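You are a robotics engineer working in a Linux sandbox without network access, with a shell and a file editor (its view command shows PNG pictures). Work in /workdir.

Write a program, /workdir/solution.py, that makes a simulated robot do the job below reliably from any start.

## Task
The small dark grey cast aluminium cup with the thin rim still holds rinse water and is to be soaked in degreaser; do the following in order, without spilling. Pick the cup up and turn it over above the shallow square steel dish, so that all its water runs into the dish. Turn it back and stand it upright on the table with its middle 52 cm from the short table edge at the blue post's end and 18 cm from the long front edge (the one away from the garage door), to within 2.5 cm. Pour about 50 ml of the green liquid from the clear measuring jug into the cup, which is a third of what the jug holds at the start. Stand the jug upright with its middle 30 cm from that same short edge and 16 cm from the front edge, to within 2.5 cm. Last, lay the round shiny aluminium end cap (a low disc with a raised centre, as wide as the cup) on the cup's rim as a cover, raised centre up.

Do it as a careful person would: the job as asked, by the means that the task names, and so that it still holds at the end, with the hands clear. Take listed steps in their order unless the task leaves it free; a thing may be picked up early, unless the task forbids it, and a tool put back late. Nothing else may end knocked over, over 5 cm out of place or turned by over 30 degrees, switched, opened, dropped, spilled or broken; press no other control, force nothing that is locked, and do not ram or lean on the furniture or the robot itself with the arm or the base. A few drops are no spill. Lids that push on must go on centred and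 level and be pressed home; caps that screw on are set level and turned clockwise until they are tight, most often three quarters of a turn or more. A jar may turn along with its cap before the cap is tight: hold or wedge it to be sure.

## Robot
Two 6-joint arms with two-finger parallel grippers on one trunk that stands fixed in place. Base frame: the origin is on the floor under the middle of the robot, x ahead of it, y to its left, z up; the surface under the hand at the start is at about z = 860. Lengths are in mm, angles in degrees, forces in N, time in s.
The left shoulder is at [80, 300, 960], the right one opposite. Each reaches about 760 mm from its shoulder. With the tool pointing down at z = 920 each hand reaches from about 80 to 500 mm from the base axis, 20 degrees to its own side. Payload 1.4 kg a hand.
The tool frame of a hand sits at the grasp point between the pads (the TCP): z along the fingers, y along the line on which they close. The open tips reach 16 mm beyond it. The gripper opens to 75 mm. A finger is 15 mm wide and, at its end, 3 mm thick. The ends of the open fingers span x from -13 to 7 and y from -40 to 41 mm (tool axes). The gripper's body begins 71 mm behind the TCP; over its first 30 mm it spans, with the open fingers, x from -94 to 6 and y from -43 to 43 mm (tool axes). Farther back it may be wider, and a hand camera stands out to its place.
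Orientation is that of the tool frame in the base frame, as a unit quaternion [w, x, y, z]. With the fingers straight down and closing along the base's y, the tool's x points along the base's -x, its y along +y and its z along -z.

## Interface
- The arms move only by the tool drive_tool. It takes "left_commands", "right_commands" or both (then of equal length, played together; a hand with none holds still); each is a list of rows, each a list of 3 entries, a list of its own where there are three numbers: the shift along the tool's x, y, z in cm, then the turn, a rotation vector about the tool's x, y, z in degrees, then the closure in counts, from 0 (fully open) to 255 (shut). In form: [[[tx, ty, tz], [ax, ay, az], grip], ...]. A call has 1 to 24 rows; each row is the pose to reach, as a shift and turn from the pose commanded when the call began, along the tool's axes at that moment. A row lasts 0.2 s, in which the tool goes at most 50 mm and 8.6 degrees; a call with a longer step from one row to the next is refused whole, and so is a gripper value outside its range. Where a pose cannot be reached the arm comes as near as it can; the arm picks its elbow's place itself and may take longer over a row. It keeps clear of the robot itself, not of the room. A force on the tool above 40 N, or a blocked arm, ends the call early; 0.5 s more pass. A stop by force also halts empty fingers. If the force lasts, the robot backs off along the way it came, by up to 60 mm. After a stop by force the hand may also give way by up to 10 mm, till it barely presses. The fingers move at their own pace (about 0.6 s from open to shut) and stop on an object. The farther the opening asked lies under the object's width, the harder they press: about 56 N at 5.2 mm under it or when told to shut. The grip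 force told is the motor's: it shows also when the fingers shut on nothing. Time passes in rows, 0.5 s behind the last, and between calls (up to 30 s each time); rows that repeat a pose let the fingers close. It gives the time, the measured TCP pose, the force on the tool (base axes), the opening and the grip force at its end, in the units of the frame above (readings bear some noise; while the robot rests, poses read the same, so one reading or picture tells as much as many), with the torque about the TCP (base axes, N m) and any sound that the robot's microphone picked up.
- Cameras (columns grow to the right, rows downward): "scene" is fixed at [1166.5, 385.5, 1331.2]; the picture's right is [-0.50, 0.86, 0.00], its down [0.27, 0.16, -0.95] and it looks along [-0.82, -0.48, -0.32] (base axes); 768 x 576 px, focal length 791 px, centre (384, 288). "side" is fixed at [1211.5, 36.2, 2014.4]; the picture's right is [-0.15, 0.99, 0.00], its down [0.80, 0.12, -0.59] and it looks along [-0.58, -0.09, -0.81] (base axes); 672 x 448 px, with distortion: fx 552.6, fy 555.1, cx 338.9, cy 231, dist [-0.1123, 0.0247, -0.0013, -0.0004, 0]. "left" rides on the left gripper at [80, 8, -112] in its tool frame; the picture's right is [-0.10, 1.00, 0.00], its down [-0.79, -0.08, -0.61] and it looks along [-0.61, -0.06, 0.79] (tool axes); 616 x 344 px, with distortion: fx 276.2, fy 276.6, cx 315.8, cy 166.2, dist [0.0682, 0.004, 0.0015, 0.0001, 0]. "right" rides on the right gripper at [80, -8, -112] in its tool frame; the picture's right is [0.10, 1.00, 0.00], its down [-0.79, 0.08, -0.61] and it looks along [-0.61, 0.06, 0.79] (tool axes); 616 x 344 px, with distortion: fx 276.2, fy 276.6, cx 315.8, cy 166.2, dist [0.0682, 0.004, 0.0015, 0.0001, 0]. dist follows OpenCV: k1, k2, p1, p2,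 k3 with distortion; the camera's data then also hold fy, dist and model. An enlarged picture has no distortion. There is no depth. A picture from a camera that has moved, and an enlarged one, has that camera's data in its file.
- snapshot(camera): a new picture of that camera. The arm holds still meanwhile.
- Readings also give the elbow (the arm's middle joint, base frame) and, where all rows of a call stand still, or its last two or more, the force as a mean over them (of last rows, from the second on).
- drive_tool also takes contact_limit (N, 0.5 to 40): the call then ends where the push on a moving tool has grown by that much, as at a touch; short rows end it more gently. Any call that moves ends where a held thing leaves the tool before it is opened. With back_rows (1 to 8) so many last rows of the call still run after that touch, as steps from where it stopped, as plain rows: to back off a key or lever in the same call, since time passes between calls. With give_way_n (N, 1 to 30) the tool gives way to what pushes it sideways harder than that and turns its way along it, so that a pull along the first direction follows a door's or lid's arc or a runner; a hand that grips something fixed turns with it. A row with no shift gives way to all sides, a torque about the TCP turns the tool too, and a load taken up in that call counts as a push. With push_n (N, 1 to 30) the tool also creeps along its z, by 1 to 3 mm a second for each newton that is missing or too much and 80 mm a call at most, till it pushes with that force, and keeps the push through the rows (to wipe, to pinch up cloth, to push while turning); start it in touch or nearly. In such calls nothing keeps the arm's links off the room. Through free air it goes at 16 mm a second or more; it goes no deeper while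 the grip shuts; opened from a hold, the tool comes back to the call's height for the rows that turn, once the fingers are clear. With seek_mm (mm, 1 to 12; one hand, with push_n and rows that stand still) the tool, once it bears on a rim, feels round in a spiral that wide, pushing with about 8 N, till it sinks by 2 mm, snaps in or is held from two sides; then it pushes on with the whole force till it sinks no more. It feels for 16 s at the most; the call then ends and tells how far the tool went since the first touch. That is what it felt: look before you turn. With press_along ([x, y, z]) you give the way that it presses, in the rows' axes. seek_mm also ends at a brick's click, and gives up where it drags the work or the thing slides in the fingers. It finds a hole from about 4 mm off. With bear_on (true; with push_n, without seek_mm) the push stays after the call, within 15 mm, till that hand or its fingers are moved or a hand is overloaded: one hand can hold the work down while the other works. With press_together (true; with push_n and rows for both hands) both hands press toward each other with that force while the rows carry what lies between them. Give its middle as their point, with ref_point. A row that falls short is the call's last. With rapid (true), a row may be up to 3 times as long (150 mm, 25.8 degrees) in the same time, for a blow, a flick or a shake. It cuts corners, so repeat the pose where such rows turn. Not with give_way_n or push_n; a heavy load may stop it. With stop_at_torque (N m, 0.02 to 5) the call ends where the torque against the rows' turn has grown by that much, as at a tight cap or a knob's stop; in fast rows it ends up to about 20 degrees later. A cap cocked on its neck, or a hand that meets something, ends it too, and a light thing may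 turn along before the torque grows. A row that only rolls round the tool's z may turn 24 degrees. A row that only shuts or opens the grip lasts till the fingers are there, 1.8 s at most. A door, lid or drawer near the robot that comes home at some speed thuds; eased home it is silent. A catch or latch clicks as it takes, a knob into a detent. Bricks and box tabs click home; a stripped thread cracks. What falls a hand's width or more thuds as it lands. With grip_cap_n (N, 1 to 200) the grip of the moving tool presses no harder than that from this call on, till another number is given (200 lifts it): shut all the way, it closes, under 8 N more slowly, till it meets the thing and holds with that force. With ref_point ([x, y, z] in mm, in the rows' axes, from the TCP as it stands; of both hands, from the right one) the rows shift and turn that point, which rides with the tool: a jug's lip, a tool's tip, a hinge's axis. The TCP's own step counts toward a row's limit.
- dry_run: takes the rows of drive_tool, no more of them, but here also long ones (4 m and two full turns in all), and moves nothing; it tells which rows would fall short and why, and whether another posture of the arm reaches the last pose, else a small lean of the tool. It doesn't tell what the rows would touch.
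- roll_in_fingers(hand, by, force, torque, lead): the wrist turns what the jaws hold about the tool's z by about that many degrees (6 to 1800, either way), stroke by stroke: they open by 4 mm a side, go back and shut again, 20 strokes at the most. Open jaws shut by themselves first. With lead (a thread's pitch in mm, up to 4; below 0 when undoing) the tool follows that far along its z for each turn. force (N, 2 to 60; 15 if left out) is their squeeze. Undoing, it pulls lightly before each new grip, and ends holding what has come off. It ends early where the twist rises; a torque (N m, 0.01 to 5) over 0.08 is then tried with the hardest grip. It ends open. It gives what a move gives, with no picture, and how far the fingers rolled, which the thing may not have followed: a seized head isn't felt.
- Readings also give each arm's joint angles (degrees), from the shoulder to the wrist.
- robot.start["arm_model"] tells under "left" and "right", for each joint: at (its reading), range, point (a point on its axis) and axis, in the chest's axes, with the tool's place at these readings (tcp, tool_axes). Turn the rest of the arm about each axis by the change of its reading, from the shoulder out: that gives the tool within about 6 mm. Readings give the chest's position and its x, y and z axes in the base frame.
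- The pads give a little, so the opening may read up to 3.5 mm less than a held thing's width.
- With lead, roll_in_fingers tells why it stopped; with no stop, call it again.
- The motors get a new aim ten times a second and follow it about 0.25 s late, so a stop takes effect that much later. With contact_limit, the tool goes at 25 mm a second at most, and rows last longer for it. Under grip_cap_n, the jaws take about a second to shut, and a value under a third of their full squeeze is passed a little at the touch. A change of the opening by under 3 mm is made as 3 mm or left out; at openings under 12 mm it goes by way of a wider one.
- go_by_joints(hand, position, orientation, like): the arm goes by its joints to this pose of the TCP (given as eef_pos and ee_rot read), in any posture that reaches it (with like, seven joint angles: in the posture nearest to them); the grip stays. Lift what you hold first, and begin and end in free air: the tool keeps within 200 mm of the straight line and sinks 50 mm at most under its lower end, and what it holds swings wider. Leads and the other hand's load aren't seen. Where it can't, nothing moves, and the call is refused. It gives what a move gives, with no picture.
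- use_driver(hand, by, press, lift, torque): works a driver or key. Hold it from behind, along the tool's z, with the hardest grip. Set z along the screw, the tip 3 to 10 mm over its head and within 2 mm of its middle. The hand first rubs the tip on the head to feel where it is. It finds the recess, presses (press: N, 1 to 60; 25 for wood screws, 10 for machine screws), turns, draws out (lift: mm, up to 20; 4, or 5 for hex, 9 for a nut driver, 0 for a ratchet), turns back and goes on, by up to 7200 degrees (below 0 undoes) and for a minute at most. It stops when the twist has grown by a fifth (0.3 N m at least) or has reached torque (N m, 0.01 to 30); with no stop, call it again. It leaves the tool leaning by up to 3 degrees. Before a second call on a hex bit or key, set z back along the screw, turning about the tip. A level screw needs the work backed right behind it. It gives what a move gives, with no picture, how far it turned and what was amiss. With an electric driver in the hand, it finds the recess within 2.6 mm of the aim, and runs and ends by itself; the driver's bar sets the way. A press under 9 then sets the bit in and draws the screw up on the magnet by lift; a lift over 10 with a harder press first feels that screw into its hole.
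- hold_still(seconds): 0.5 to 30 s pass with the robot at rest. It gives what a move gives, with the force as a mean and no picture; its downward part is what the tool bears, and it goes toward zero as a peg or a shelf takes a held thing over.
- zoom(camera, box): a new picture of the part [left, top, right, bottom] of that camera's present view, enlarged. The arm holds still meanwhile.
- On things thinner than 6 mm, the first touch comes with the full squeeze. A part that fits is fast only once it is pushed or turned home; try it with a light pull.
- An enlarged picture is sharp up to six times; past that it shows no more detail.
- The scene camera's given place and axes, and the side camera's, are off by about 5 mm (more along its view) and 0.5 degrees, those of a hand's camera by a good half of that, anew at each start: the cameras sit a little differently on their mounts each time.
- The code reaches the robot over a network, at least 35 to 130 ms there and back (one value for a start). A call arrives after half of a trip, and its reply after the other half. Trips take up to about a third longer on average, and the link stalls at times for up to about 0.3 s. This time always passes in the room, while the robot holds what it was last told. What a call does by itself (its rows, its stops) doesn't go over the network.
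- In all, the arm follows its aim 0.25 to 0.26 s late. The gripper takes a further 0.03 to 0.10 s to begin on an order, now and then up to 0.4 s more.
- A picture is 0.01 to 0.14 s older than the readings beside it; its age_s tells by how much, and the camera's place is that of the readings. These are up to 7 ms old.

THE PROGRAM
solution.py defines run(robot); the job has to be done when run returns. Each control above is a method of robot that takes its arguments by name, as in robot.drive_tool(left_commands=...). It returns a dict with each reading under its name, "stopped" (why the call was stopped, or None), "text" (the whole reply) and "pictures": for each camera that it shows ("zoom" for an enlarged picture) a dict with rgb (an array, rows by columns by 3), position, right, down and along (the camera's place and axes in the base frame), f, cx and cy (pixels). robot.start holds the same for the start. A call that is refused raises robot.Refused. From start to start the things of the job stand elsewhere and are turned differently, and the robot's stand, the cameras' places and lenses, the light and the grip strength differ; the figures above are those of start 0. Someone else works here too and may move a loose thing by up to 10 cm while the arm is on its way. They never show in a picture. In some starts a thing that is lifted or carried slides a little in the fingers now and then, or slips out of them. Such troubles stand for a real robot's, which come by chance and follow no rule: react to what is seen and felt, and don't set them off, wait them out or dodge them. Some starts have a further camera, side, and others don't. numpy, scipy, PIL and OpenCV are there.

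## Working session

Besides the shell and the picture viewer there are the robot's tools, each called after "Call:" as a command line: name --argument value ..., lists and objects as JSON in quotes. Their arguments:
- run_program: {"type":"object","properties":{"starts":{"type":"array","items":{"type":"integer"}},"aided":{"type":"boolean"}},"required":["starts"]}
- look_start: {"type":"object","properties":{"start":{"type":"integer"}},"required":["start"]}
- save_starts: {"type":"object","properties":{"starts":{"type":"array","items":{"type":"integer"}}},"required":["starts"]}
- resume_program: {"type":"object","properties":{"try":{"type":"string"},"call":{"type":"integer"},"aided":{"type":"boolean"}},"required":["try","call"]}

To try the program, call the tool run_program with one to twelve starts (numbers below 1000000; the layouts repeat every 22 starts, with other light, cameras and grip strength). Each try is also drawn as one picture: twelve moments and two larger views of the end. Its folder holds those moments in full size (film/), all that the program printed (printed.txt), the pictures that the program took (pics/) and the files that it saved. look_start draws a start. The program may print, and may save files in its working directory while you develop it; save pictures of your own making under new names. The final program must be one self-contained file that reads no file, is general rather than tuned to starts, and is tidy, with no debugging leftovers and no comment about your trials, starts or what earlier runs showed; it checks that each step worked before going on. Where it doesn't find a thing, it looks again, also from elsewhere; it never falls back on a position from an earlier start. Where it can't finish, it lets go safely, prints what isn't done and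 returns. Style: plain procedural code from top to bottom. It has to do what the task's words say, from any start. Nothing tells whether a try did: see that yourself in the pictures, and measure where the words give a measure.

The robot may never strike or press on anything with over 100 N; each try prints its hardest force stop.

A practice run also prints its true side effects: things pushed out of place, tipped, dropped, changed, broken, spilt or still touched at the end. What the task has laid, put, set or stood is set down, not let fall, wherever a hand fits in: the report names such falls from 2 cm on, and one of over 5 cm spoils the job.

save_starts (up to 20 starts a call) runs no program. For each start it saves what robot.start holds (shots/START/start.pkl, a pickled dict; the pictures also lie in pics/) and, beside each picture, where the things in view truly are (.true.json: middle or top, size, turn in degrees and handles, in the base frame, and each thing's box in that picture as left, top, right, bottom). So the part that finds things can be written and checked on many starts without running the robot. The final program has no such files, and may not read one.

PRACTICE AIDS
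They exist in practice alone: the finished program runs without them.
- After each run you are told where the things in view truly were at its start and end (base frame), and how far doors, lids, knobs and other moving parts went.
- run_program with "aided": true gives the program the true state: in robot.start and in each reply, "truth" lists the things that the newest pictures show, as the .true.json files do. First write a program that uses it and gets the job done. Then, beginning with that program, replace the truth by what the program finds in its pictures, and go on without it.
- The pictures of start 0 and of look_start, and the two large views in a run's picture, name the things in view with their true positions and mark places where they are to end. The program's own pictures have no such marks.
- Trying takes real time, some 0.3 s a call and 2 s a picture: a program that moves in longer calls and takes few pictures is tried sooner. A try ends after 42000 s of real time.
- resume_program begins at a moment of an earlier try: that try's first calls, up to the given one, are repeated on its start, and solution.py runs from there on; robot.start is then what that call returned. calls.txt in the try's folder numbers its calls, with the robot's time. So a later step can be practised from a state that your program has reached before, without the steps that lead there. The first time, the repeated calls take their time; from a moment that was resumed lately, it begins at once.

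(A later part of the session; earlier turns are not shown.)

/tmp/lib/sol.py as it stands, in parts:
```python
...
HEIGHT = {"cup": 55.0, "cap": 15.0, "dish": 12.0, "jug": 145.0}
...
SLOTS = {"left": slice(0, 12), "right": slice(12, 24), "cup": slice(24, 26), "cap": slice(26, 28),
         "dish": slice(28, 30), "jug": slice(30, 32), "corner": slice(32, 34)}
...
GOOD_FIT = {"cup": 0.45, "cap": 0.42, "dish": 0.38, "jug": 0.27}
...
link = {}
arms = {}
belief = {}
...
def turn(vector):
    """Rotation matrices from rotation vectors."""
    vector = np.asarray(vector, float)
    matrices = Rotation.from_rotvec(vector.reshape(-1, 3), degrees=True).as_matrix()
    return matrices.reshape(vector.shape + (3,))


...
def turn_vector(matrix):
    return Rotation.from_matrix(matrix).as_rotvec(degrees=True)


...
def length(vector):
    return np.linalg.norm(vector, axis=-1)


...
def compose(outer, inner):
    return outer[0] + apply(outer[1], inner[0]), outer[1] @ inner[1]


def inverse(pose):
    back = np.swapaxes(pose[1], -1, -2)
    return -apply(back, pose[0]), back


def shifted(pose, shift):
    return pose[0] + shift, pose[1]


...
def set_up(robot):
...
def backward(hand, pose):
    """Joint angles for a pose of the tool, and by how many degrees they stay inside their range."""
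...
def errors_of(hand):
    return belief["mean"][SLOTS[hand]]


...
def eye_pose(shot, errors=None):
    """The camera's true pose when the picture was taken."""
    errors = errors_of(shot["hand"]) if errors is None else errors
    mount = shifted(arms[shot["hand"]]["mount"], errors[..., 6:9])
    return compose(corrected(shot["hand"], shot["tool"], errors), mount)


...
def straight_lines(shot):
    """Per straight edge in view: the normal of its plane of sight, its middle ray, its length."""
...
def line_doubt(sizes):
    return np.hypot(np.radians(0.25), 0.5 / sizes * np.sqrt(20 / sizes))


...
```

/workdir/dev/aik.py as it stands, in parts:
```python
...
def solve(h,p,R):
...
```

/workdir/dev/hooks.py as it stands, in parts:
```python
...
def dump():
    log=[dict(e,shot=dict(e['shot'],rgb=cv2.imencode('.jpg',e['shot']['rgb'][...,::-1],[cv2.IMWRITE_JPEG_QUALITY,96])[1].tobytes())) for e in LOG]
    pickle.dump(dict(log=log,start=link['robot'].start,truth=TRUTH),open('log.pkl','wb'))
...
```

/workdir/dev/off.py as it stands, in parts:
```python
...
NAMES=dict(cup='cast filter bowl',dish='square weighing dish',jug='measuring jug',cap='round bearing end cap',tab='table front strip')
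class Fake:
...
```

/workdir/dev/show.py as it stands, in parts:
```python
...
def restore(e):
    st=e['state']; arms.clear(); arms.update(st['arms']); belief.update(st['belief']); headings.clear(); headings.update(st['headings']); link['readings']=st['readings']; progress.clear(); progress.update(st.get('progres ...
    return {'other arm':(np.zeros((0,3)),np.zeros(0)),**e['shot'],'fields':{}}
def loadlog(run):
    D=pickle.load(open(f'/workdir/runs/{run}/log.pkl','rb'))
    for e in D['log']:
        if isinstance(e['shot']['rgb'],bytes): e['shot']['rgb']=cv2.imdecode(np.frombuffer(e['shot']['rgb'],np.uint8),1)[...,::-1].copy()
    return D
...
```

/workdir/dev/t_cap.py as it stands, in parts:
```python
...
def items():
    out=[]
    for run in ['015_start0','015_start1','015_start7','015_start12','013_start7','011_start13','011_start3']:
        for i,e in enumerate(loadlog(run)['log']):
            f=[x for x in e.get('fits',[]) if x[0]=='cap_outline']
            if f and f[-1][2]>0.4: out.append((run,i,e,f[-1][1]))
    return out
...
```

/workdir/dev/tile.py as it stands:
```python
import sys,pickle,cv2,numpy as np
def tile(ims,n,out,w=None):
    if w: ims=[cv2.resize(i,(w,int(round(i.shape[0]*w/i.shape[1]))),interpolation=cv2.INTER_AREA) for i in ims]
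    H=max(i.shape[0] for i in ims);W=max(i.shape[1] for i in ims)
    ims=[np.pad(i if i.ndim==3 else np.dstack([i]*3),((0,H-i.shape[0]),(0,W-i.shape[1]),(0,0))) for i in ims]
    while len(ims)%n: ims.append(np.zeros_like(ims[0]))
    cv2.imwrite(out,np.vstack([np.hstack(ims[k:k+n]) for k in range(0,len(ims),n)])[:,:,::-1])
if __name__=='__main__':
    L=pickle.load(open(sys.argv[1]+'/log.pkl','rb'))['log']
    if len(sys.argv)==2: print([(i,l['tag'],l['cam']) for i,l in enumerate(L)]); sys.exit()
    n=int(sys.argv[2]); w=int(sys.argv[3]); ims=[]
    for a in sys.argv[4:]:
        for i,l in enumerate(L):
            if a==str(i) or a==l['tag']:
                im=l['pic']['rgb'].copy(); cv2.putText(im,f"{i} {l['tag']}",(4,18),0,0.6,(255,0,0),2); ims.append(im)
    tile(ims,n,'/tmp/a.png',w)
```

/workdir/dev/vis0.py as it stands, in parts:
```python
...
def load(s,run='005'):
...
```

View /tmp/a.png

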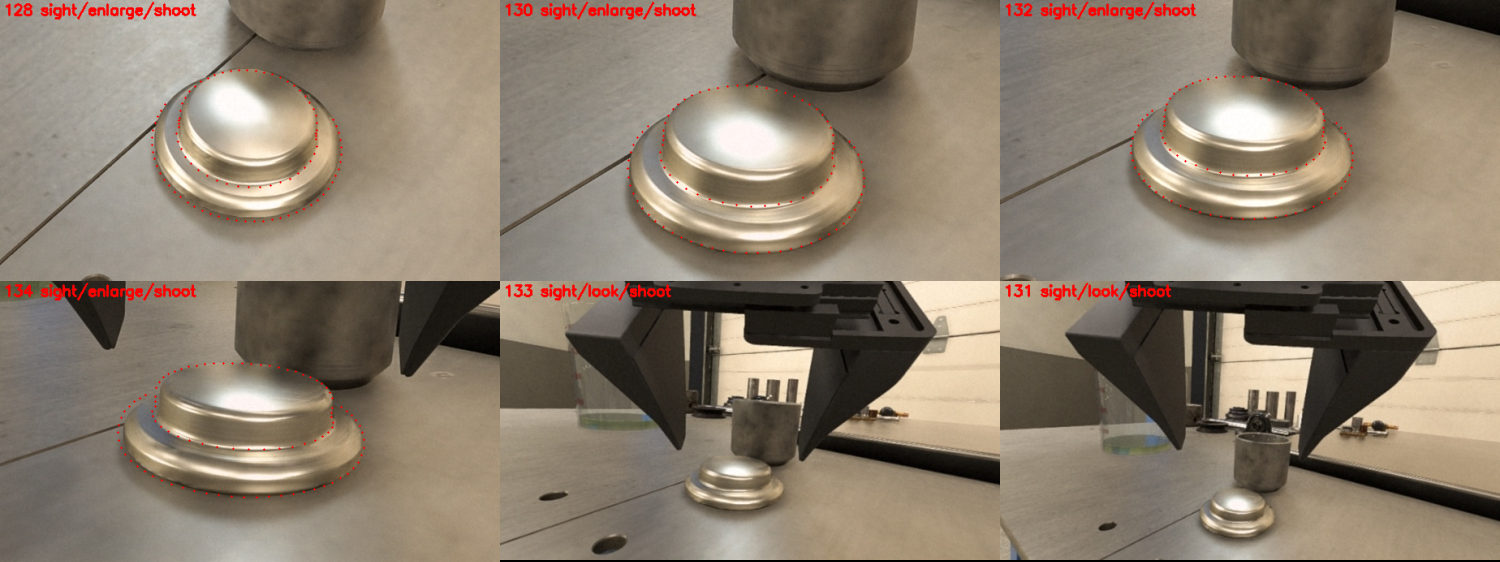

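```bash
cd /workdir/dev && awk -F'[][ ]' '$2<=260' ../runs/029_start9/dev.txt | grep -v "fit.*jug" | cut -c1-180 | head -120
```

```text
[10 13.5]  fit 0 finger at [383.0, 294.7, 1107.5] moved [-1.1, -3.0, 0.8] [0.0, 0.0, 0.0] q 0.80 seen 1.00
[18 23.2]  fit 4 finger at [350.2, -145.0, 1099.9] moved [-0.8, -0.9, 0.3] [0.0, 0.0, 0.0] q 0.81 seen 1.00
[18 23.2] SEARCH jug
[22 32.7] SEARCH dish
[25 42.1]  fit 11 dish at [574.8, -397.6, 852.2] moved [6.3, -6.7, -7.8] [0.0, 0.0, -2.6] q 0.72 seen 1.00
[25 42.1] SEARCH cup
[28 50.8]  fit 13 cup at [548.7, -30.4, 870.9] moved [-7.3, -3.8, 10.9] [0.0, 0.0, 0.0] q 0.74 seen 1.00
[28 50.8] SEARCH cap
[31 57.0]  fit 15 cap at [654.5, -152.3, 864.1] moved [8.5, -3.0, 4.1] [0.0, 0.0, 0.0] q 0.65 seen 1.00
[31 57.0] DONE survey
[31 57.0] corner [4.7, -6.8] jug [ 5.2 -2.6] dish [ 1.7 -0.6] cup [4.  2.7] cap [16.9 -1.7]
[31 57.0] PICK cup
[36 62.1]  fit 17 cup at [548.9, -29.3, 865.2] moved [-4.0, -1.1, 5.2] [0.0, 0.0, 0.0] q 0.70 seen 1.00
[40 65.4]  fit 19 cup at [548.8, -29.1, 860.3] moved [-2.4, 0.1, 0.3] [0.0, 0.0, 0.0] q 0.67 seen 1.00
[46 70.5]  fit 21 cup at [552.8, -29.1, 859.0] moved [2.5, 0.2, -1.0] [0.0, 0.0, 0.0] q 0.82 seen 0.97
[48 72.3]  fit 22 cup at [551.3, -28.9, 858.5] moved [0.5, 0.6, 6.7] [-1.2, 2.9, -0.0] q 0.76 seen 0.55
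[49 72.3]  fit 23 cup at [551.9, -28.8, 859.6] moved [1.1, 0.7, -0.1] [0.7, -0.7, 0.0] q 0.77 seen 0.54
[49 72.3]  fit 23 cup at [551.1, -29.3, 858.7] moved [-0.2, -0.4, 0.1] [0.2, 0.1, -0.0] q 0.76 seen 0.55
[54 78.6]  fit 24 cup at [551.6, -29.4, 876.9] moved [0.5, 0.6, 9.5] [-0.6, -0.4, -0.0] q 0.82 seen 0.54
[55 78.6]  fit 25 cup at [551.9, -28.6, 876.6] moved [0.8, 1.4, 1.2] [0.4, -0.3, 0.0] q 0.82 seen 0.55
[55 78.6]  fit 25 cup at [551.9, -28.7, 877.2] moved [0.3, 0.7, 0.3] [0.7, -1.8, 0.0] q 0.83 seen 0.54
[55 78.6] picked right err [0.6, -0.5, 1.3] F [7.3, 5.3, -2.6] open 61.50 cup at [551.9, -28.6, 876.6] tilt 1.09 true 0 cerr [1.6, 1.0, 1.1]
[57 93.1] carried right err [6.0, 3.7, 7.5] F [-0.9, 1.0, 0.5] open 61.50 cup at [582.4, -362.7, 891.5] tilt 2.65 true 3 cerr [19.2, -3.3, -2.0]
[60 100.3]  fit 27 dish at [577.3, -397.4, 860.0] moved [10.5, -1.4, 0.0] [0.0, 0.0, 0.5] q 0.74 seen 0.63
[61 100.3]  fit 28 cup at [581.9, -362.7, 892.7] moved [-2.4, -0.4, 9.1] [-2.3, 3.3, -0.0] q 0.49 seen 0.52
[62 100.3]  fit 29 cup at [580.7, -360.2, 890.8] moved [-2.5, 1.0, 0.4] [1.3, 0.6, 0.1] q 0.53 seen 0.54
[62 100.3]  fit 29 cup at [581.9, -363.0, 892.4] moved [-0.0, -0.3, -0.3] [-0.1, 0.6, -0.0] q 0.54 seen 0.52
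[65 111.3] tip 30 right err [-0.1, -0.5, 0.4] F [3.0, 1.5, -2.2] open 61.50 cup at [575.5, -343.8, 900.7] tilt 29.84 true 29 cerr [14.1, -2.4, -1.5]
[65 111.3] brink right err [-0.1, -0.5, 0.4] F [3.0, 1.5, -2.2] open 61.50 cup at [575.5, -343.8, 900.7] tilt 29.84 true 29 cerr [14.1, -2.4, -1.5]
[66 116.9] brisk 130.00 right err [-1.7, 1.3, 9.5] F [-7.9, 9.3, 0.1] open 61.20 cup at [570.1, -371.4, 1011.5] tilt 127.47 true 123 cerr [14.5, 0.8, 0.8]
[69 116.9]  fit 31 cup at [575.6, -373.6, 1000.8] moved [6.2, -1.4, -1.9] [-4.8, 2.0, -2.2] q 0.72 seen 0.48
[70 116.9]  fit 32 cup at [572.3, -375.0, 1006.6] moved [0.3, -3.0, -4.2] [-1.3, 0.6, -0.6] q 0.72 seen 0.52
[70 116.9]  fit 32 cup at [575.6, -373.2, 1000.6] moved [-0.0, 0.4, -0.2] [0.3, 0.0, -0.1] q 0.73 seen 0.50
[70 116.9] brink right err [-1.7, 1.2, 9.5] F [-7.9, 9.3, 0.1] open 61.20 cup at [572.3, -375.0, 1006.6] tilt 124.63 true 123 cerr [16.0, -3.5, -3.0]
[71 125.9] brisk 125.83 right err [0.8, 0.1, -5.5] F [0.6, 0.5, -3.0] open 61.20 cup at [576.1, -342.2, 895.3] tilt 31.63 true 31 cerr [17.9, -1.6, -1.3]
[75 131.7] tip 0 right err [0.5, 0.9, 2.4] F [-0.1, -0.3, 0.6] open 61.20 cup at [573.9, -365.3, 886.4] tilt 0.73 true 1 cerr [15.7, -0.6, -2.1]
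[77 138.2] DONE empty_cup
[77 138.2] corner [4.1, -6.2] jug [ 2.9 -2.1] dish [ 3.1 -0.5] cup [ -5.5 336.6] cap [16.2 -2.9]
[79 147.4] carried right err [-1.4, -3.8, -3.8] F [-0.2, -0.7, 0.9] open 61.20 cup at [572.2, -55.6, 874.2] tilt 1.35 true 2 cerr [8.6, -0.1, -0.3]
[80 147.4]  fit 34 cup at [573.4, -54.5, 874.1] moved [1.5, 0.9, 8.0] [0.5, -2.6, 0.0] q 0.71 seen 0.48
[81 147.4]  fit 35 cup at [573.5, -54.7, 872.6] moved [3.5, 1.2, 3.3] [0.2, -1.4, 0.0] q 0.72 seen 0.52
[81 147.4]  fit 35 cup at [573.3, -54.7, 873.4] moved [-0.0, -0.2, -0.7] [-0.2, 1.1, -0.0] q 0.72 seen 0.50
[87 153.7]  fit 36 cup at [577.2, -45.6, 869.8] moved [5.1, 3.5, 9.6] [0.8, -2.2, -0.0] q 0.69 seen 0.50
[88 153.7]  fit 37 cup at [572.0, -49.0, 869.1] moved [3.3, 1.2, 4.3] [0.7, -2.8, -0.0] q 0.73 seen 0.50
[88 153.7]  fit 37 cup at [577.0, -45.5, 869.8] moved [-0.2, 0.1, 0.1] [0.1, 0.7, 0.0] q 0.69 seen 0.50
[90 159.4] let go right err [-0.3, 1.4, 3.9] F [1.3, 0.9, 1.6] open 61.20 cup at [573.9, -49.6, 859.9] tilt 0.56 true 3 cerr [9.8, -0.8, -1.6]
[97 169.2]  fit 39 cup at [565.4, -49.2, 864.8] moved [-8.5, 0.3, 4.8] [0.0, 0.0, 0.0] q 0.73 seen 1.00
[98 173.1] DONE stand cup
[98 173.1] corner [4.0, -6.2] jug [ 2.9 -2.1] dish [ 3.1 -0.4] cup [3.  0.1] cap [16.3 -2.9]
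[101 177.1]  fit 41 dish at [567.8, -397.0, 863.5] moved [-2.2, -0.6, 3.5] [0.0, 0.0, -0.8] q 0.74 seen 1.00
[104 182.7]  fit 43 cup at [565.3, -48.9, 863.1] moved [-3.2, -0.8, 3.1] [0.0, 0.0, 0.0] q 0.74 seen 1.00
[107 186.9]  fit 45 cap at [658.3, -152.8, 859.5] moved [2.1, 0.2, -0.5] [0.0, 0.0, 0.0] q 0.67 seen 1.00
[111 195.6] DONE stand cup
[111 195.6] corner [3.6, -6.8] jug [ 1.9 -1.8] dish [ 2.7 -0.4] cup [ 2.4 -0.2] cap [16.9 -2.9]
[112 198.8] PICK jug
[131 229.8] picked left err [1.8, -0.7, 2.5] F [4.1, -2.1, -4.9] open 9.60 jug at [605.6, 163.5, 883.1] tilt 0.51 true 1 cerr [6.0, 0.3, 1.7]
[135 250.8] carried left err [0.5, 4.2, 1.7] F [-2.9, 4.1, -2.4] open 9.60 jug at [466.2, -90.6, 884.3] tilt 0.38 true 0 cerr [6.5, -4.7, 3.7]
[140 263.8]  fit 55 cup at [580.6, -49.8, 860.6] moved [13.5, -1.7, 0.6] [0.0, 0.0, 0.0] q 0.64 seen 1.00
[141 265.3] tip 0 left err [-0.5, 0.5, -0.2] F [-1.5, 2.3, -2.4] open 9.60 jug at [465.4, -95.6, 881.8] tilt 0.39 true 1 cerr [5.1, -5.4, 3.3]
[146 277.1] tip 35 left err [0.5, 0.8, 2.1] F [-3.7, 2.9, -4.8] open 9.60 jug at [439.8, -117.0, 914.9] tilt 34.22 true 35 cerr [14.2, -1.4, -9.7]
[154 290.7] tip 50 left err [1.9, 0.2, 1.7] F [-6.5, 4.2, -3.1] open 9.60 jug at [434.3, -122.3, 921.1] tilt 48.99 true 49 cerr [18.5, 1.7, -5.0]
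[158 298.4] tip 58.0 left err [0.9, -0.1, 2.5] F [-4.8, 4.6, -1.8] open 9.60 jug at [428.3, -125.1, 923.3] tilt 57.73 true 58 cerr [18.2, 1.3, -5.3]
[165 307.2] tip 58.0 left err [-0.4, 0.6, -1.3] F [-3.4, 1.7, -3.3] open 9.60 jug at [424.9, -123.1, 919.3] tilt 58.34 true 58 cerr [17.5, 3.2, -5.9]
[168 313.6] tip 61.0 left err [1.6, 1.0, -0.3] F [-2.7, 1.9, -2.1] open 9.60 jug at [427.5, -123.8, 921.2] tilt 61.03 true 61 cerr [19.9, 6.8, -6.6]
[168 313.6] brink left err [1.6, 1.0, -0.3] F [-2.7, 1.9, -2.1] open 9.60 jug at [427.5, -123.8, 921.2] tilt 61.03 true 61 cerr [19.9, 6.8, -6.6]
[169 318.7] brisk 75.65 left err [5.8, -1.2, -3.5] F [7.2, -3.6, -4.5] open 9.60 jug at [432.6, -126.0, 917.3] tilt 56.20 true 56 cerr [18.4, 4.4, -3.9]
[175 328.9] tip 0 left err [-2.6, 0.7, 5.0] F [-1.2, 1.2, -3.0] open 9.60 jug at [477.1, -98.8, 886.5] tilt 0.41 true 1 cerr [15.7, 2.3, 12.1]
[180 331.9]  fit 68 cup at [581.0, -51.6, 860.0] moved [0.3, -1.4, -0.0] [0.0, 0.0, 0.0] q 0.68 seen 1.00
[180 331.9] MEASURED 50.49
[180 331.9] DONE dose
[180 331.9] corner [3.2, -7.4] jug [131.3 266.6] dish [ 2.3 -0.1] cup [15.7 -2.1] cap [16.4 -3.3]
[182 339.7] carried left err [1.9, -4.5, 4.8] F [-3.5, 2.4, -2.0] open 9.60 jug at [557.9, 169.0, 887.4] tilt 1.31 true 1 cerr [2.4, 16.1, 10.1]
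[193 361.5] let go left err [-1.8, 1.5, -1.2] F [-1.4, -0.3, 1.2] open 9.60 jug at [550.7, 176.1, 854.7] tilt 0.53 true 1 cerr [14.4, 7.1, -5.8]
[202 382.0] TROUBLE in stand the jug does not stand at its goal
[202 382.0] RECOVER
[211 395.4]  fit 78 dish at [566.6, -398.9, 862.9] moved [-2.8, -2.8, 2.9] [0.0, 0.0, -0.1] q 0.74 seen 1.00
[214 400.0]  fit 80 cup at [566.0, -47.4, 862.3] moved [-14.8, 2.0, 2.3] [0.0, 0.0, 0.0] q 0.74 seen 1.00
[217 403.8]  fit 82 cap at [659.4, -152.8, 860.1] moved [3.1, 0.2, 0.1] [0.0, 0.0, 0.0] q 0.68 seen 1.00
[218 407.6] PICK jug
[236 437.2] picked left err [0.4, 0.0, 0.1] F [-1.9, 0.4, -6.9] open 9.60 jug at [547.6, 166.0, 880.3] tilt 1.02 true 2 cerr [8.9, 1.1, 1.0]
[237 441.3] carried left err [-0.5, 0.4, -0.7] F [4.5, -2.7, -3.1] open 9.60 jug at [551.0, 174.6, 883.0] tilt 0.49 true 1 cerr [8.3, 0.8, 1.6]
[247 459.5] let go left err [1.7, 1.9, 3.6] F [-1.3, 1.6, 1.7] open 9.60 jug at [554.7, 176.6, 859.9] tilt 0.59 true 1 cerr [12.7, 2.4, -1.6]
[256 480.9] DONE stand jug
[256 480.9] corner [2.9, -7.6] jug [11.5  0. ] dish [ 2.2 -0.2] cup [9.1 0.4] cap [16.8 -3.1]
```

```bash
cd /workdir/dev && awk -F'[][ ]' '$2>=118 && $2<=175' ../runs/029_start15/dev.txt | cut -c1-180
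```

```text
[120 208.6]  fit 49 jug at [640.9, 201.6, 864.3] moved [-7.6, 0.3, 4.3] [0.0, 0.0, 0.4] q 0.48 seen 0.70
[127 215.6]  fit 51 jug at [642.4, 202.5, 861.8] moved [-2.4, 1.0, 1.8] [0.0, -0.0, -0.2] q 0.45 seen 0.65
[138 237.2]  fit 52 jug at [631.5, 212.1, 889.2] moved [-12.3, 11.1, 15.2] [-0.8, 0.3, 14.3] q 0.54 seen 0.39
[139 237.2]  fit 53 jug at [630.0, 204.0, 889.4] moved [-13.7, 3.0, 7.4] [3.5, -1.7, 7.9] q 0.32 seen 0.39
[139 237.2]  fit 53 jug at [631.1, 211.4, 888.2] moved [-0.4, -0.7, -0.9] [-0.6, 0.2, 0.3] q 0.54 seen 0.38
[139 237.2] picked left err [-0.2, -0.9, -0.4] F [5.1, -2.6, -2.5] open 9.60 jug at [631.1, 211.4, 888.2] tilt 1.30 true 1 cerr [-9.4, 5.4, 10.0]
[143 260.5] carried left err [-0.3, 5.2, 1.4] F [-4.3, 3.2, -3.4] open 9.60 jug at [478.8, -109.9, 883.3] tilt 0.71 true 1 cerr [8.3, 9.4, 15.8]
[149 274.7]  fit 55 cup at [573.8, -54.5, 864.4] moved [1.9, -1.8, 4.4] [0.0, 0.0, 0.0] q 0.59 seen 1.00
[150 276.2] tip 0 left err [1.2, 0.5, 0.3] F [-3.7, 3.8, -1.0] open 9.60 jug at [481.8, -116.8, 882.6] tilt 0.18 true 1 cerr [8.5, 9.3, 16.1]
[154 279.4]  fit 56 jug at [473.6, -122.7, 863.7] moved [-6.3, -5.3, -9.6] [0.6, 1.0, -3.6] q 0.40 seen 0.81
[155 279.4]  fit 57 jug at [474.6, -119.0, 878.4] moved [-5.3, -1.6, -2.9] [-0.6, 1.1, 0.3] q 0.28 seen 0.79
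[155 279.4]  fit 57 jug at [474.1, -122.2, 862.3] moved [0.5, 0.5, -1.4] [-0.1, -0.1, -0.3] q 0.43 seen 0.81
[155 279.4] TROUBLE in dose the jug cannot be brought over the cup
[155 279.4] RECOVER
[156 284.3] tip 0 left err [-0.3, 2.0, -12.1] F [0.4, 0.8, -6.2] open 9.60 jug at [479.3, -114.4, 869.7] tilt 1.26 true 1 cerr [1.0, 2.7, -1.8]
[163 295.7]  fit 59 dish at [465.3, -282.0, 861.7] moved [1.3, -2.7, 1.7] [-0.0, -0.0, -0.2] q 0.79 seen 1.00
[166 301.0]  fit 61 cup at [570.1, -51.3, 863.1] moved [-2.4, 0.8, 3.1] [0.0, 0.0, 0.0] q 0.77 seen 0.84
[169 306.0]  fit 63 cap at [636.6, -149.0, 858.9] moved [2.4, -4.5, -1.1] [0.0, 0.0, 0.0] q 0.54 seen 1.00
[172 317.6] carried left err [-2.3, -2.3, 8.8] F [-6.1, 3.1, -3.8] open 9.60 jug at [643.7, 197.8, 891.5] tilt 1.22 true 1 cerr [-6.5, 2.9, -1.8]
[175 327.4]  fit 64 jug at [637.7, 208.3, 902.3] moved [-6.0, 10.4, 18.8] [1.4, 1.0, 5.6] q 0.38 seen 0.51
```

```bash
cd /workdir/dev && cat off.py; cat t_cal.py; python - <<'E'
import sys; sys.path.insert(0,'.')
from show import *
D=loadlog('029_start9'); e=D['log'][15]; print(e.keys(), e['shot'].keys(), e['fits'], e['state']['readings'], e['state']['truth']['round bearing end cap'])
E
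```

```text
"""offline helpers: replay logged pictures through the solution's perception"""
import sys,pickle,time; sys.path[:0]=['/tmp/lib','/workdir/dev']
import sol; from sol import *
from tile import tile
np.set_printoptions(suppress=True,linewidth=200,precision=2)
NAMES=dict(cup='cast filter bowl',dish='square weighing dish',jug='measuring jug',cap='round bearing end cap',tab='table front strip')
class Fake:
    def __init__(s,start): s.start=start
def tpose(T,n):
    t=T[NAMES[n]]; p=np.array(t['centre'],float); p[2]=860; yaw=t['yaw']+(180 if n=='jug' else 0)
    if n=='jug': p+=15*level(float(yaw))
    return p,about(Z,yaw)
def tcorner(T): t=T[NAMES['tab']]['top']; return np.array([t[0]-135,t[1]+790])
def old(run,s):
    D=pickle.load(open(f'/workdir/runs/{run}_start{s}/log.pkl','rb')); set_up(Fake(D['start'])); out=[]
    for l in D['log']:
        if l['cam'] in HANDS:
            h=l['cam']; out.append(dict(l['pic'],hand=h,tool=compose(camera_pose(l['pic']),inverse(arms[h]['mount'])),opening=l['read'][h+'_opening'],fields={},**{'other arm':(np.zeros((0,3)),np.zeros(0))},tag=l['tag'],box=l['box']))
    return D,out
def drawn(shot,items,scale=1,mask=False):
    im=shot['rgb'].copy()
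    if mask: im[open_view(shot)<0.5,2]=160
    im=cv2.resize(im,None,fx=scale,fy=scale,interpolation=cv2.INTER_CUBIC)
    for shape,pose in items:
        L=shape(compose(inverse(pose),eye_pose(shot))[0])
        for u,v in project(shot,pose[0]+L[:,:3]@pose[1].T)*scale:
            if abs(u)<1e4 and abs(v)<1e4: cv2.circle(im,(int(u),int(v)),1,(255,0,0),-1)
    return im
from off import *
ims=[]
for s in (0,2,3,6,11,16,18):
    D,shots=old('005',s); T=D['truth']; t0=time.time()
    for h in HANDS:
        sv=[k for k in shots if k['hand']==h and k['tag']=='survey']
        square_up_roughly(sv); learn_mount(sv)
        for k in sv: square_up(k)
        print(s,h,errors_of(h).round(1))
    for k in shots:
        if k['tag']=='survey':
            o=[]
            for n in ('cup','cap','dish','jug'):
                tp=tpose(T,n); pose,q,seen=fit(k,OUTLINES[n],tp,[5,5,3,0,0,3*(n in('dish','jug'))])
                if seen>0.5: o.append(f'{n} {(pose[0]-tp[0]).round().astype(int)} q{q:.2f} v{seen:.1f}')
            if s in (0,6): print('   ',k['hand'][0],*o)
            if s==0 and len(ims)<6: ims.append(drawn(k,[(OUTLINES[n],tpose(T,n)) for n in OUTLINES],1,True))
    o=[]
    for k in shots:
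        if k['tag'][:4]=='near': square_up(k)
        if k['tag'][0]=='z':
            n=dict(zcast='cup',zroun='cap',zjug='jug')[k['tag']]; tp=tpose(T,n)
            pose,q,seen=fit(k,OUTLINES[n],tp,[6,6,4,0,0,3*(n=='jug')],1000); learn_place(n,k,pose)
            o.append(f'{n} {(pose[0]-tp[0]).round().astype(int)} q{q:.2f} v{seen:.1f} ->{(foot_of(n)-tp[0])[:2].round().astype(int)}')
    print('  ',*o,round(time.time()-t0,1))
tile(ims,3,'/tmp/a.png')
dict_keys(['shot', 'box', 'state', 'call', 'tag', 'fits']) dict_keys(['position', 'right', 'down', 'along', 'f', 'cx', 'cy', 'age_s', 'rgb', 'hand', 'tool', 'opening', 'other arm']) [('cap_outline', (array([ -21.66, -119.55,  373.22]), array([[ 0.94,  0.34, -0.04],
       [ 0.19, -0.4 ,  0.89],
       [ 0.29, -0.85, -0.44]])), np.float64(0.6543138778941494), np.float32(1.0))] {'stopped': None, 'time_s': 57.0, 'left_eef_pos': [272.3, 359.4, 1073.0], 'left_ee_rot': [0.166, -0.147, 0.975, 0.014], 'left_contact_force': [2.2, -0.4, 2.5], 'left_ft_torque': [0.04, -0.02, 0.01], 'left_opening': 75.1, 'left_finger_force': 0.0, 'left_joint angles': [-16.6, -15.0, 0.0, 95.5, 80.3, 89.0, 0.8], 'left_elbow': [13.9, 286.0, 1215.0], 'right_eef_pos': [488.1, -166.0, 1094.8], 'right_ee_rot': [0.312, -0.104, 0.944, 0.031], 'right_contact_force': [-6.4, -1.2, -4.4], 'right_ft_torque': [-0.02, -0.06, 0.02], 'right_opening': 75.1, 'right_finger_force': 0.1, 'right_joint angles': [18.3, 20.6, 0.0, 58.2, 64.8, 93.7, 4.4], 'right_elbow': [167.2, -264.9, 1207.2], "right joints allow a turn about the tool's z of": [110.0, -120.0], 'chest position': [0.2, 0.0, 960.0], 'chest axes': [[1.0, 0.0, 0.0], [0.0, 1.0, 0.0], [0.0, 0.0, 1.0]]} {'name': 'round bearing end cap', 'centre': [640.0, -150.0, 868.0], 'size': [62.0, 62.0, 16.0], 'yaw': -90.0, 'tilt':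 0, 'foot_top_z': [860.0, 876.0]}
```

```bash
cd /workdir/dev && cat > c_gather.py <<'E'
"""gather sightings with truth + line evidence from logs"""
from show import *
import glob,os
def line_turn(shot):
    normals, middles, sizes = straight_lines(shot)
    axes = eye_pose(shot)[1]; prior=np.eye(3)/1.0; swing=np.zeros(3)
    for width in (5, 4, 3, 2, 2, 1.5, 1.5, 1.5):
        turned = (turn(swing) @ axes).T
        nearest = np.eye(3)[np.abs(normals @ turned).argmin(1)]
        miss = (normals @ turned * nearest).sum(1)
        doubt = line_doubt(sizes) * np.sqrt(1 - np.minimum((middles @ turned * nearest).sum(1) ** 2, 0.8))
        weight = 1 / doubt ** 2 / (1 + (miss / (width * doubt)) ** 2) ** 2
        slope = np.radians(np.cross(normals @ turned, nearest))
        evidence = (slope.T * weight) @ slope
        pull = (slope.T * weight) @ (slope @ swing - miss)
        swing = np.linalg.solve(evidence + prior, pull)
    noise = np.linalg.inv(evidence + 1e-3 * np.eye(3))
    return turn(noise@pull)@axes, 2*noise+0.02*np.eye(3)
for d in sorted(sum([glob.glob(f'/workdir/runs/{a}*') for a in sys.argv[1:]],[])):
    run=os.path.basename(d); D=loadlog(run); L=D['log']; out=[]
    for i,e in enumerate(L):
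        if 'fits' not in e or e['box'] is None or 'hand' not in L[i-1]['shot']: continue
        f=e['fits'][0] if 'cap_offset' in e['tag'] else max(e['fits'],key=lambda f:f[2]); n=f[0][:-8]; n='cup' if n=='wall' else n
        if f[2]<GOOD_FIT[n] or f[3]<0.3: continue
        k=restore(L[i-1]); k2=restore(e); R,N=line_turn(k)
        T=e['state']['truth'].get(NAMES[n])
        if not T: continue
        held=any(a['load'] and a['load'][0]==n for a in arms.values())
        pc=f[1][0]+f[1][1]@[-15*(n=='jug'),0,HEIGHT[n]/2]
        c=np.array(T['centre'],float)
        if not held: c[2]=860+HEIGHT[n]/2
        h=k['hand']
        out.append(dict(i=i,hand=h,name=n,held=held,load=arms[h]['load'] and arms[h]['load'][0],pc=pc,true=c,tool=k2['tool'],q=backward(h,k2['tool'])[0],R=R,N=N,F=np.array(link['readings'][h+'_contact_force']),T=np.array(link['readings'][h+'_ft_torque']),cmd=backward(h,arms[h]['commanded'])[0],err=errors_of(h).copy(),tag=e['tag'],est=compose(eye_pose(k2),(pc,np.eye(3)))[0]))
    pickle.dump(dict(rows=out,start={k:v for k,v in D['start'].items()}),open(f'/tmp/c_{run}.pkl','wb')); print(run,len(out))
E
python c_gather.py 029
python - <<'E'
import sys; sys.path.insert(0,'/workdir/dev')
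from off import *
D=pickle.load(open('/tmp/c_029_start9.pkl','rb'))
for r in D['rows']:
    if r['hand']=='right': print(r['i'],r['name'],r['held'],r['q'].round(0),'est-true',(r['est']-r['true']).round(0),'d',round(length(r['pc'])),'lag',(r['cmd']-r['q'])[:4].round(1),r['err'][[0,1,2,3,9,10,11]].round(1))
E
```

```text
029_start10 86
029_start12 58
029_start15 65
029_start16 72
029_start3 46
029_start9 61
11 dish False [-9. -2. 85. 61. -3.  3.] est-true [ 8. -2. -8.] d 396 lag [-0.2  0.6 -0.6 -0.2] [-0.   0.5  0.4  9.3 40.6 -5.9 -2.7]
13 cup False [34. 12. 70. 62. -5.  7.] est-true [-0.  1. 11.] d 358 lag [ 0.3  0.3 -0.2  0.1] [-0.   0.7  0.3  9.3 39.5 -6.1  0.8]
15 cap False [18. 20. 58. 65. -4.  4.] est-true [14. -2.  4.] d 387 lag [-0.3  0.6 -0.4  0.3] [-0.   0.8  0.4  9.3 39.8 -6.  -1.7]
17 cup False [ 33.   2. 116.  -1.  -6.   4.] est-true [-0.  2.  5.] d 238 lag [-0.1 -0.7  0.3 -0.4] [-0.   0.9  0.4  9.4 39.7 -6.  -2.3]
19 cup False [ 33.  15. 110.  -8.  -5.   4.] est-true [-0.  2.  0.] d 181 lag [ 0.2  0.7 -0.7  0.4] [-0.1  0.7  0.5  9.5 40.6 -6.1 -4.9]
21 cup False [ 32.  27. 102. -11.  -5.   4.] est-true [ 4.  2. -1.] d 136 lag [ 0.3  0.7 -0.1  0.5] [-0.1  0.6  0.4  9.7 41.  -5.9 -5.8]
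23 cup True [ 32.  27. 102. -11.  -5.   4.] est-true [ 3.  2. -1.] d 136 lag [ 0.2  0.7 -0.1  0.5] [-0.1  0.6  0.5  9.7 40.9 -6.  -4.8]
25 cup True [ 32.  25. 100.  -8.  -5.   4.] est-true [1. 1. 2.] d 135 lag [ 0.1 -1.5 -0.3 -1.5] [-0.1  0.6  0.6 10.1 41.  -6.  -4.9]
29 cup True [  5.  37.  71.  47. -51.  76.] est-true [21. -2. -1.] d 136 lag [-0.2  0.4 -0.3 -0.1] [ 0.1  0.7  0.6  9.9 41.9 -6.7 -4.3]
32 cup True [-32.  59.  53.  74.  78.  49.] est-true [19. -2. -8.] d 142 lag [-0.2  0.6 -0.9 -0. ] [-0.2  0.7  0.6  9.6 41.8 -5.7 -4.3]
35 cup True [29. 28. 95. -2. -6.  4.] est-true [10.  1. -2.] d 138 lag [ 0.2  0.2  0.  -1.7] [-0.2  0.7  0.6  9.7 41.8 -5.8 -4.3]
37 cup True [29. 28. 97. -5. -4.  4.] est-true [ 9. -0.  1.] d 137 lag [ 0.1 -0.7 -0.9 -0.6] [-0.2  0.7  0.6  9.7 41.8 -5.8 -4.3]
39 cup False [31. 13. 69. 62. -4.  7.] est-true [ 0. -1.  5.] d 360 lag [ 0.2 -0.3 -1.1  0.8] [-0.2  0.7  0.5  9.5 41.8 -5.7 -4.3]
41 dish False [-9. -1. 84. 61. -3.  3.] est-true [ 1. -1.  4.] d 381 lag [ 0.4  0.7 -0.7 -0.2] [-0.2  0.7  0.6  9.4 41.9 -5.8 -4.9]
43 cup False [32. 12. 69. 63. -5.  7.] est-true [ 0. -1.  3.] d 367 lag [ 0.2  0.9 -0.8  0.5] [-0.2  0.6  0.7  9.3 42.2 -5.6 -5.6]
45 cap False [18. 23. 54. 67. -4.  4.] est-true [18. -3. -0.] d 386 lag [-0.3  0.7 -0.6  0.5] [-0.2  0.6  0.7  9.4 42.3 -5.6 -5.8]
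53 jug True [ 27.  16.  69.  42.  23. -98.] est-true [6. 0. 2.] d 380 lag [ 0.3  0.6 -0.5 -0.1] [-0.2  0.6  0.7  9.6 42.  -5.1 -5.9]
55 cup False [  11.   17.   64.   66.   24. -103.] est-true [16. -2.  1.] d 369 lag [ 0.3  0.9 -1.2  0.8] [-0.1  0.6  0.7  9.5 42.  -5.1 -5.9]
57 jug True [  11.   17.   64.   66.   24. -103.] est-true [16.  1. -4.] d 305 lag [ 0.4  0.9 -1.2  0.8] [-0.1  0.6  0.7  9.5 42.  -5.1 -6. ]
59 jug True [  11.   17.   63.   66.   24. -103.] est-true [18.  1. -1.] d 273 lag [ 0.3  0.9 -1.1  0.8] [-0.1  0.6  0.7  9.6 42.  -5.1 -6. ]
61 jug True [  11.   17.   63.   66.   24. -103.] est-true [18. -0. -0.] d 274 lag [ 0.3  0.9 -1.2  0.8] [-0.1  0.6  0.7  9.6 42.  -5.1 -6. ]
63 jug True [  11.   17.   63.   66.   24. -103.] est-true [19.  5. -6.] d 287 lag [ 0.3  0.9 -1.2  0.8] [-0.1  0.6  0.7  9.6 42.  -5.1 -6. ]
65 jug True [  11.   17.   63.   66.   24. -103.] est-true [19.  4. -5.] d 285 lag [ 0.3  0.9 -1.2  0.8] [-0.1  0.6  0.7  9.6 42.  -5.1 -6. ]
68 cup False [  11.   17.   63.   66.   24. -103.] est-true [16. -4. -0.] d 369 lag [ 0.3  0.9 -1.2  0.8] [-0.1  0.6  0.7  9.6 42.  -5.1 -6. ]
70 jug True [  25.   20.   64.   50.   31. -109.] est-true [15.  7. -3.] d 372 lag [ 0.2  0.6 -0.1 -0.5] [-0.1  0.6  0.7  9.6 42.  -5.2 -6. ]
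72 jug True [  25.   20.   64.   50.   31. -109.] est-true [15.  6. -3.] d 386 lag [ 0.2  0.6 -0.1 -0.5] [-0.1  0.6  0.7  9.6 42.  -5.2 -6. ]
78 dish False [-9. -1. 84. 61. -3.  3.] est-true [-0. -3.  3.] d 380 lag [ 0.1  0.7 -0.7 -0. ] [ 0.   0.6  0.7  9.4 42.  -5.3 -6. ]
80 cup False [31. 14. 66. 64. -4.  6.] est-true [1. 1. 2.] d 360 lag [ 0.1  0.7 -0.6  0.5] [ 0.1  0.6  0.7  9.3 42.3 -4.8 -6.6]
82 cap False [17. 23. 54. 67. -3.  4.] est-true [19. -3.  0.] d 386 lag [-0.1  1.  -1.1  0.8] [-0.   0.3  0.7  9.6 44.  -4.6 -7.8]
88 jug True [  25.   15.   69.   48.   31. -109.] est-true [9. 1. 1.] d 382 lag [ 0.3  0.7 -0.5 -0. ] [ 0.   0.3  0.7  9.8 43.6 -4.5 -8.1]
90 jug True [  25.   19.   64.   49.   31. -109.] est-true [11.  0.  1.] d 379 lag [ 0.3  1.  -1.   0.7] [ 0.   0.3  0.7  9.8 43.6 -4.5 -8. ]
92 jug True [  25.   19.   64.   49.   31. -109.] est-true [12. -0.  1.] d 388 lag [ 0.3  1.  -1.   0.7] [ 0.   0.3  0.7  9.8 43.6 -4.5 -8. ]
98 dish False [-10.  -2.  84.  61.  -2.   2.] est-true [ 1. -0.  2.] d 382 lag [ 0.3  1.1 -1.4  0.2] [ 0.1  0.3  0.7  9.7 43.6 -4.6 -8.1]
100 cup False [31. 13. 67. 63. -5.  6.] est-true [ 1. -0.  3.] d 363 lag [ 0.2  0.7 -0.7  0.5] [ 0.1  0.3  0.7  9.6 43.7 -4.8 -8.4]
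102 cap False [17. 23. 53. 67. -3.  4.] est-true [20. -2. -0.] d 387 lag [-0.2  0.7 -0.5  0.4] [ 0.   0.3  0.7  9.7 44.4 -4.7 -8.7]
104 cap False [16. 16. 93. 16. -4.  3.] est-true [10. -0. -0.] d 255 lag [-0.3 -0.7  0.3 -0.5] [ 0.   0.3  0.7  9.8 44.2 -4.9 -8.9]
106 cap False [16. 27. 88.  9. -4.  3.] est-true [17. -0. -2.] d 201 lag [ 0.   0.8 -0.8  0.5] [ -0.2   0.2   0.2  10.3  45.2  -5.1 -10.5]
108 cap False [16. 38. 80.  7. -4.  3.] est-true [21.  0. -1.] d 153 lag [ 0.3 -0.1  0.4 -0. ] [-0.3  0.1  0.3 10.5 45.3 -5.2 -9.8]
110 cap True [16. 40. 81.  3. -4.  3.] est-true [20.  0. -2.] d 145 lag [0.2 0.9 0.3 0. ] [-0.4  0.3  0.5 10.2 43.9 -5.4 -7.5]
112 cap True [16. 38. 78.  7. -4.  3.] est-true [24. -1. -1.] d 148 lag [ 0.2 -1.3 -0.1 -1.2] [-0.4  0.3  0.5 10.2 43.9 -5.4 -7.5]
114 cap True [30. 26. 83. 15. -5.  4.] est-true [10. -1.  1.] d 144 lag [ 0.2 -1.1 -0.1 -0.9] [-0.4  0.3  0.5 10.2 43.9 -5.4 -7.5]
116 cup False [30. 26. 83. 15. -5.  4.] est-true [10. -1.  3.] d 173 lag [ 0.2 -1.1 -0.1 -0.9] [-0.4  0.3  0.5 10.2 43.9 -5.4 -7.5]
120 cup False [30. 27. 85. 11. -5.  4.] est-true [12. -2. -0.] d 163 lag [-0.   0.6 -0.8 -0.6] [-0.3  0.4  0.6 10.  43.1 -5.5 -7.6]
124 cup False [29. 27. 85. 12. -5.  3.] est-true [13. -2. -4.] d 164 lag [-0.3  0.4 -0.8 -0.6] [-0.3  0.4  0.6 10.  43.1 -5.6 -7.6]
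128 cup False [29. 28. 84. 12. -5.  3.] est-true [14. -2. -4.] d 164 lag [-0.3  0.3 -0.7 -0.5] [-0.2  0.3  0.6  9.8 43.  -5.6 -7.6]
132 cup False [30. 17. 86. 19. -5.  4.] est-true [ 4. -3.  5.] d 214 lag [-0.2 -0.7 -0.   0.7] [-0.3  0.3  0.6  9.8 43.  -5.6 -7.6]
```

```bash
cd /workdir/dev && cat > c_tcp.py <<'E'
from off import *
D=pickle.load(open(f'/tmp/c_{sys.argv[1]}.pkl','rb')); set_up(Fake(D['start'])); h=sys.argv[2]
last=None
for r in D['rows']:
    if r['hand']==h:
        if last is not None and np.abs(r['q']-last).max()<1.5: continue
        last=r['q']
        belief['mean'][SLOTS[h]]=r['err']
        eye=eye_pose(r); R=eye[1]
        cam=(r['true']-R@r['pc'],R); m=shifted(arms[h]['mount'],r['err'][6:9]); t=compose(cam,inverse(m))
        print(r['i'],r['name'],int(r['held']),r['q'].round(0),'tcp',r['tool'][0].round(0),'true-read',(t[0]-r['tool'][0]).round(0),'est-true',(r['est']-r['true']).round(0),'lines',turn_vector(r['R']@R.T).round(1),np.sqrt(np.diag(r['N'])).round(1),'d',round(length(r['pc'])))
E
python c_tcp.py 029_start9 right
```

```text
11 dish 0 [-9. -2. 85. 61. -3.  3.] tcp [ 411. -359. 1092.] true-read [ -3.   6. -14.] est-true [ 8. -2. -8.] lines [-0.1  0.3  0. ] [0.2 0.2 0.3] d 396
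13 cup 0 [34. 12. 70. 62. -5.  7.] tcp [ 408.  -74. 1090.] true-read [  7. -23. -31.] est-true [-0.  1. 11.] lines [-0.   0.2 -0.1] [0.2 0.2 0.2] d 358
15 cap 0 [18. 20. 58. 65. -4.  4.] tcp [ 488. -166. 1095.] true-read [-11. -10. -28.] est-true [14. -2.  4.] lines [-0.1  0.2 -0. ] [0.2 0.2 0.2] d 387
17 cup 0 [ 33.   2. 116.  -1.  -6.   4.] tcp [ 460.  -56. 1010.] true-read [ 13. -19. -46.] est-true [-0.  2.  5.] lines [-0.   0.1  0. ] [0.2 0.3 0.4] d 238
19 cup 0 [ 33.  15. 110.  -8.  -5.   4.] tcp [503. -31. 975.] true-read [ 13. -20. -45.] est-true [-0.  2.  0.] lines [-0.  0. -0.] [0.2 0.3 0.4] d 181
21 cup 0 [ 32.  27. 102. -11.  -5.   4.] tcp [540.  -9. 941.] true-read [  9. -20. -44.] est-true [ 4.  2. -1.] lines [-0.   0.1 -0. ] [0.2 0.3 0.4] d 136
25 cup 1 [ 32.  25. 100.  -8.  -5.   4.] tcp [540.  -8. 959.] true-read [ 11. -20. -48.] est-true [1. 1. 2.] lines [-0.   0.1 -0.1] [0.2 0.3 0.3] d 135
29 cup 1 [  5.  37.  71.  47. -51.  76.] tcp [ 579. -359.  955.] true-read [-17.  -1. -27.] est-true [21. -2. -1.] lines [ 0.2 -0.2 -0.1] [0.2 0.2 0.4] d 136
32 cup 1 [-32.  59.  53.  74.  78.  49.] tcp [ 539. -400.  988.] true-read [13.  1.  9.] est-true [19. -2. -8.] lines [-0.4 -0.1 -0.1] [0.2 0.3 0.2] d 142
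35 cup 1 [29. 28. 95. -2. -6.  4.] tcp [560. -35. 948.] true-read [  2. -20. -41.] est-true [10.  1. -2.] lines [-0.   0.1  0.2] [0.2 0.3 0.5] d 138
37 cup 1 [29. 28. 97. -5. -4.  4.] tcp [558. -30. 945.] true-read [  3. -18. -44.] est-true [ 9. -0.  1.] lines [ 0. -0. -0.] [0.2 0.3 0.5] d 137
39 cup 0 [31. 13. 69. 62. -4.  7.] tcp [ 423.  -88. 1095.] true-read [  7. -20. -31.] est-true [ 0. -1.  5.] lines [ 0.3 -0.   0.1] [0.2 0.3 0.2] d 360
41 dish 0 [-9. -1. 84. 61. -3.  3.] tcp [ 412. -365. 1096.] true-read [  5.   6. -30.] est-true [ 1. -1.  4.] lines [-0.3 -0.  -0.1] [0.2 0.2 0.2] d 381
43 cup 0 [32. 12. 69. 63. -5.  7.] tcp [ 416.  -89. 1099.] true-read [  8. -20. -31.] est-true [ 0. -1.  3.] lines [0.1 0.  0.1] [0.2 0.2 0.2] d 367
45 cap 0 [18. 23. 54. 67. -4.  4.] tcp [ 496. -168. 1100.] true-read [-13. -10. -28.] est-true [18. -3. -0.] lines [-0.1  0.1 -0. ] [0.2 0.2 0.2] d 386
53 jug 1 [ 27.  16.  69.  42.  23. -98.] tcp [ 522.  -35. 1149.] true-read [ 11. -13. -47.] est-true [6. 0. 2.] lines [-0.3  0.  -0.3] [0.3 0.3 0.3] d 380
55 cup 0 [  11.   17.   64.   66.   24. -103.] tcp [ 519. -185. 1116.] true-read [ -8.  -5. -35.] est-true [16. -2.  1.] lines [-0.3 -0.  -0. ] [0.3 0.2 0.3] d 369
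70 jug 1 [  25.   20.   64.   50.   31. -109.] tcp [ 518.  -31. 1144.] true-read [  0. -20. -39.] est-true [15.  7. -3.] lines [0.1 0.2 0. ] [0.3 0.3 0.3] d 372
78 dish 0 [-9. -1. 84. 61. -3.  3.] tcp [ 413. -363. 1099.] true-read [  6.   8. -31.] est-true [-0. -3.  3.] lines [ 0.1 -0.4  0.1] [0.2 0.3 0.3] d 380
80 cup 0 [31. 14. 66. 64. -4.  6.] tcp [ 428.  -90. 1100.] true-read [  6. -19. -31.] est-true [1. 1. 2.] lines [0.3 0.1 0.2] [0.2 0.3 0.2] d 360
82 cap 0 [17. 23. 54. 67. -3.  4.] tcp [ 496. -170. 1099.] true-read [-14.  -9. -29.] est-true [19. -3.  0.] lines [-0.   0.2  0.1] [0.2 0.3 0.3] d 386
88 jug 1 [  25.   15.   69.   48.   31. -109.] tcp [ 505.  -41. 1147.] true-read [  6. -12. -43.] est-true [9. 1. 1.] lines [-0.2 -0.  -0.1] [0.3 0.3 0.3] d 382
90 jug 1 [  25.   19.   64.   49.   31. -109.] tcp [ 518.  -32. 1147.] true-read [  3. -12. -44.] est-true [11.  0.  1.] lines [-0.2 -0.1 -0.1] [0.3 0.3 0.3] d 379
98 dish 0 [-10.  -2.  84.  61.  -2.   2.] tcp [ 411. -365. 1098.] true-read [  5.   7. -30.] est-true [ 1. -0.  2.] lines [ 0.  -0.1  0.2] [0.2 0.3 0.2] d 382
100 cup 0 [31. 13. 67. 63. -5.  6.] tcp [ 423.  -89. 1099.] true-read [  6. -20. -32.] est-true [ 1. -0.  3.] lines [0.2 0.  0.2] [0.2 0.2 0.2] d 363
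102 cap 0 [17. 23. 53. 67. -3.  4.] tcp [ 497. -170. 1101.] true-read [-15. -10. -29.] est-true [20. -2. -0.] lines [-0.1  0.2 -0.1] [0.2 0.2 0.3] d 387
104 cap 0 [16. 16. 93. 16. -4.  3.] tcp [ 559. -165. 1021.] true-read [ -0.  -9. -43.] est-true [10. -0. -0.] lines [0.  0.  0.2] [0.2 0.2 0.3] d 255
106 cap 0 [16. 27. 88.  9. -4.  3.] tcp [ 601. -153.  976.] true-read [ -6. -11. -40.] est-true [17. -0. -2.] lines [ 0.  -0.1  0.1] [0.2 0.2 0.4] d 201
108 cap 0 [16. 38. 80.  7. -4.  3.] tcp [ 640. -141.  936.] true-read [-11. -13. -40.] est-true [21.  0. -1.] lines [-0.   0.2 -0.5] [0.2 0.2 0.5] d 153
110 cap 1 [16. 40. 81.  3. -4.  3.] tcp [ 644. -138.  922.] true-read [-11. -14. -40.] est-true [20.  0. -2.] lines [ 0.  -0.   0.2] [0.2 0.2 0.6] d 145
112 cap 1 [16. 38. 78.  7. -4.  3.] tcp [ 644. -138.  942.] true-read [-14. -13. -42.] est-true [24. -1. -1.] lines [ 0.   0.  -0.1] [0.2 0.2 0.5] d 148
114 cap 1 [30. 26. 83. 15. -5.  4.] tcp [ 550.  -29. 1003.] true-read [  3. -20. -42.] est-true [10. -1.  1.] lines [ 0.5 -1.1  0.8] [0.3 0.4 0.7] d 144
120 cup 0 [30. 27. 85. 11. -5.  4.] tcp [555. -30. 988.] true-read [ -0. -18. -43.] est-true [12. -2. -0.] lines [ 0.  -0.8  0.6] [0.2 0.3 0.7] d 163
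132 cup 0 [30. 17. 86. 19. -5.  4.] tcp [ 524.  -49. 1045.] true-read [  8. -15. -48.] est-true [ 4. -3.  5.] lines [ 0.2 -0.  -0.4] [0.2 0.4 0.5] d 214
```

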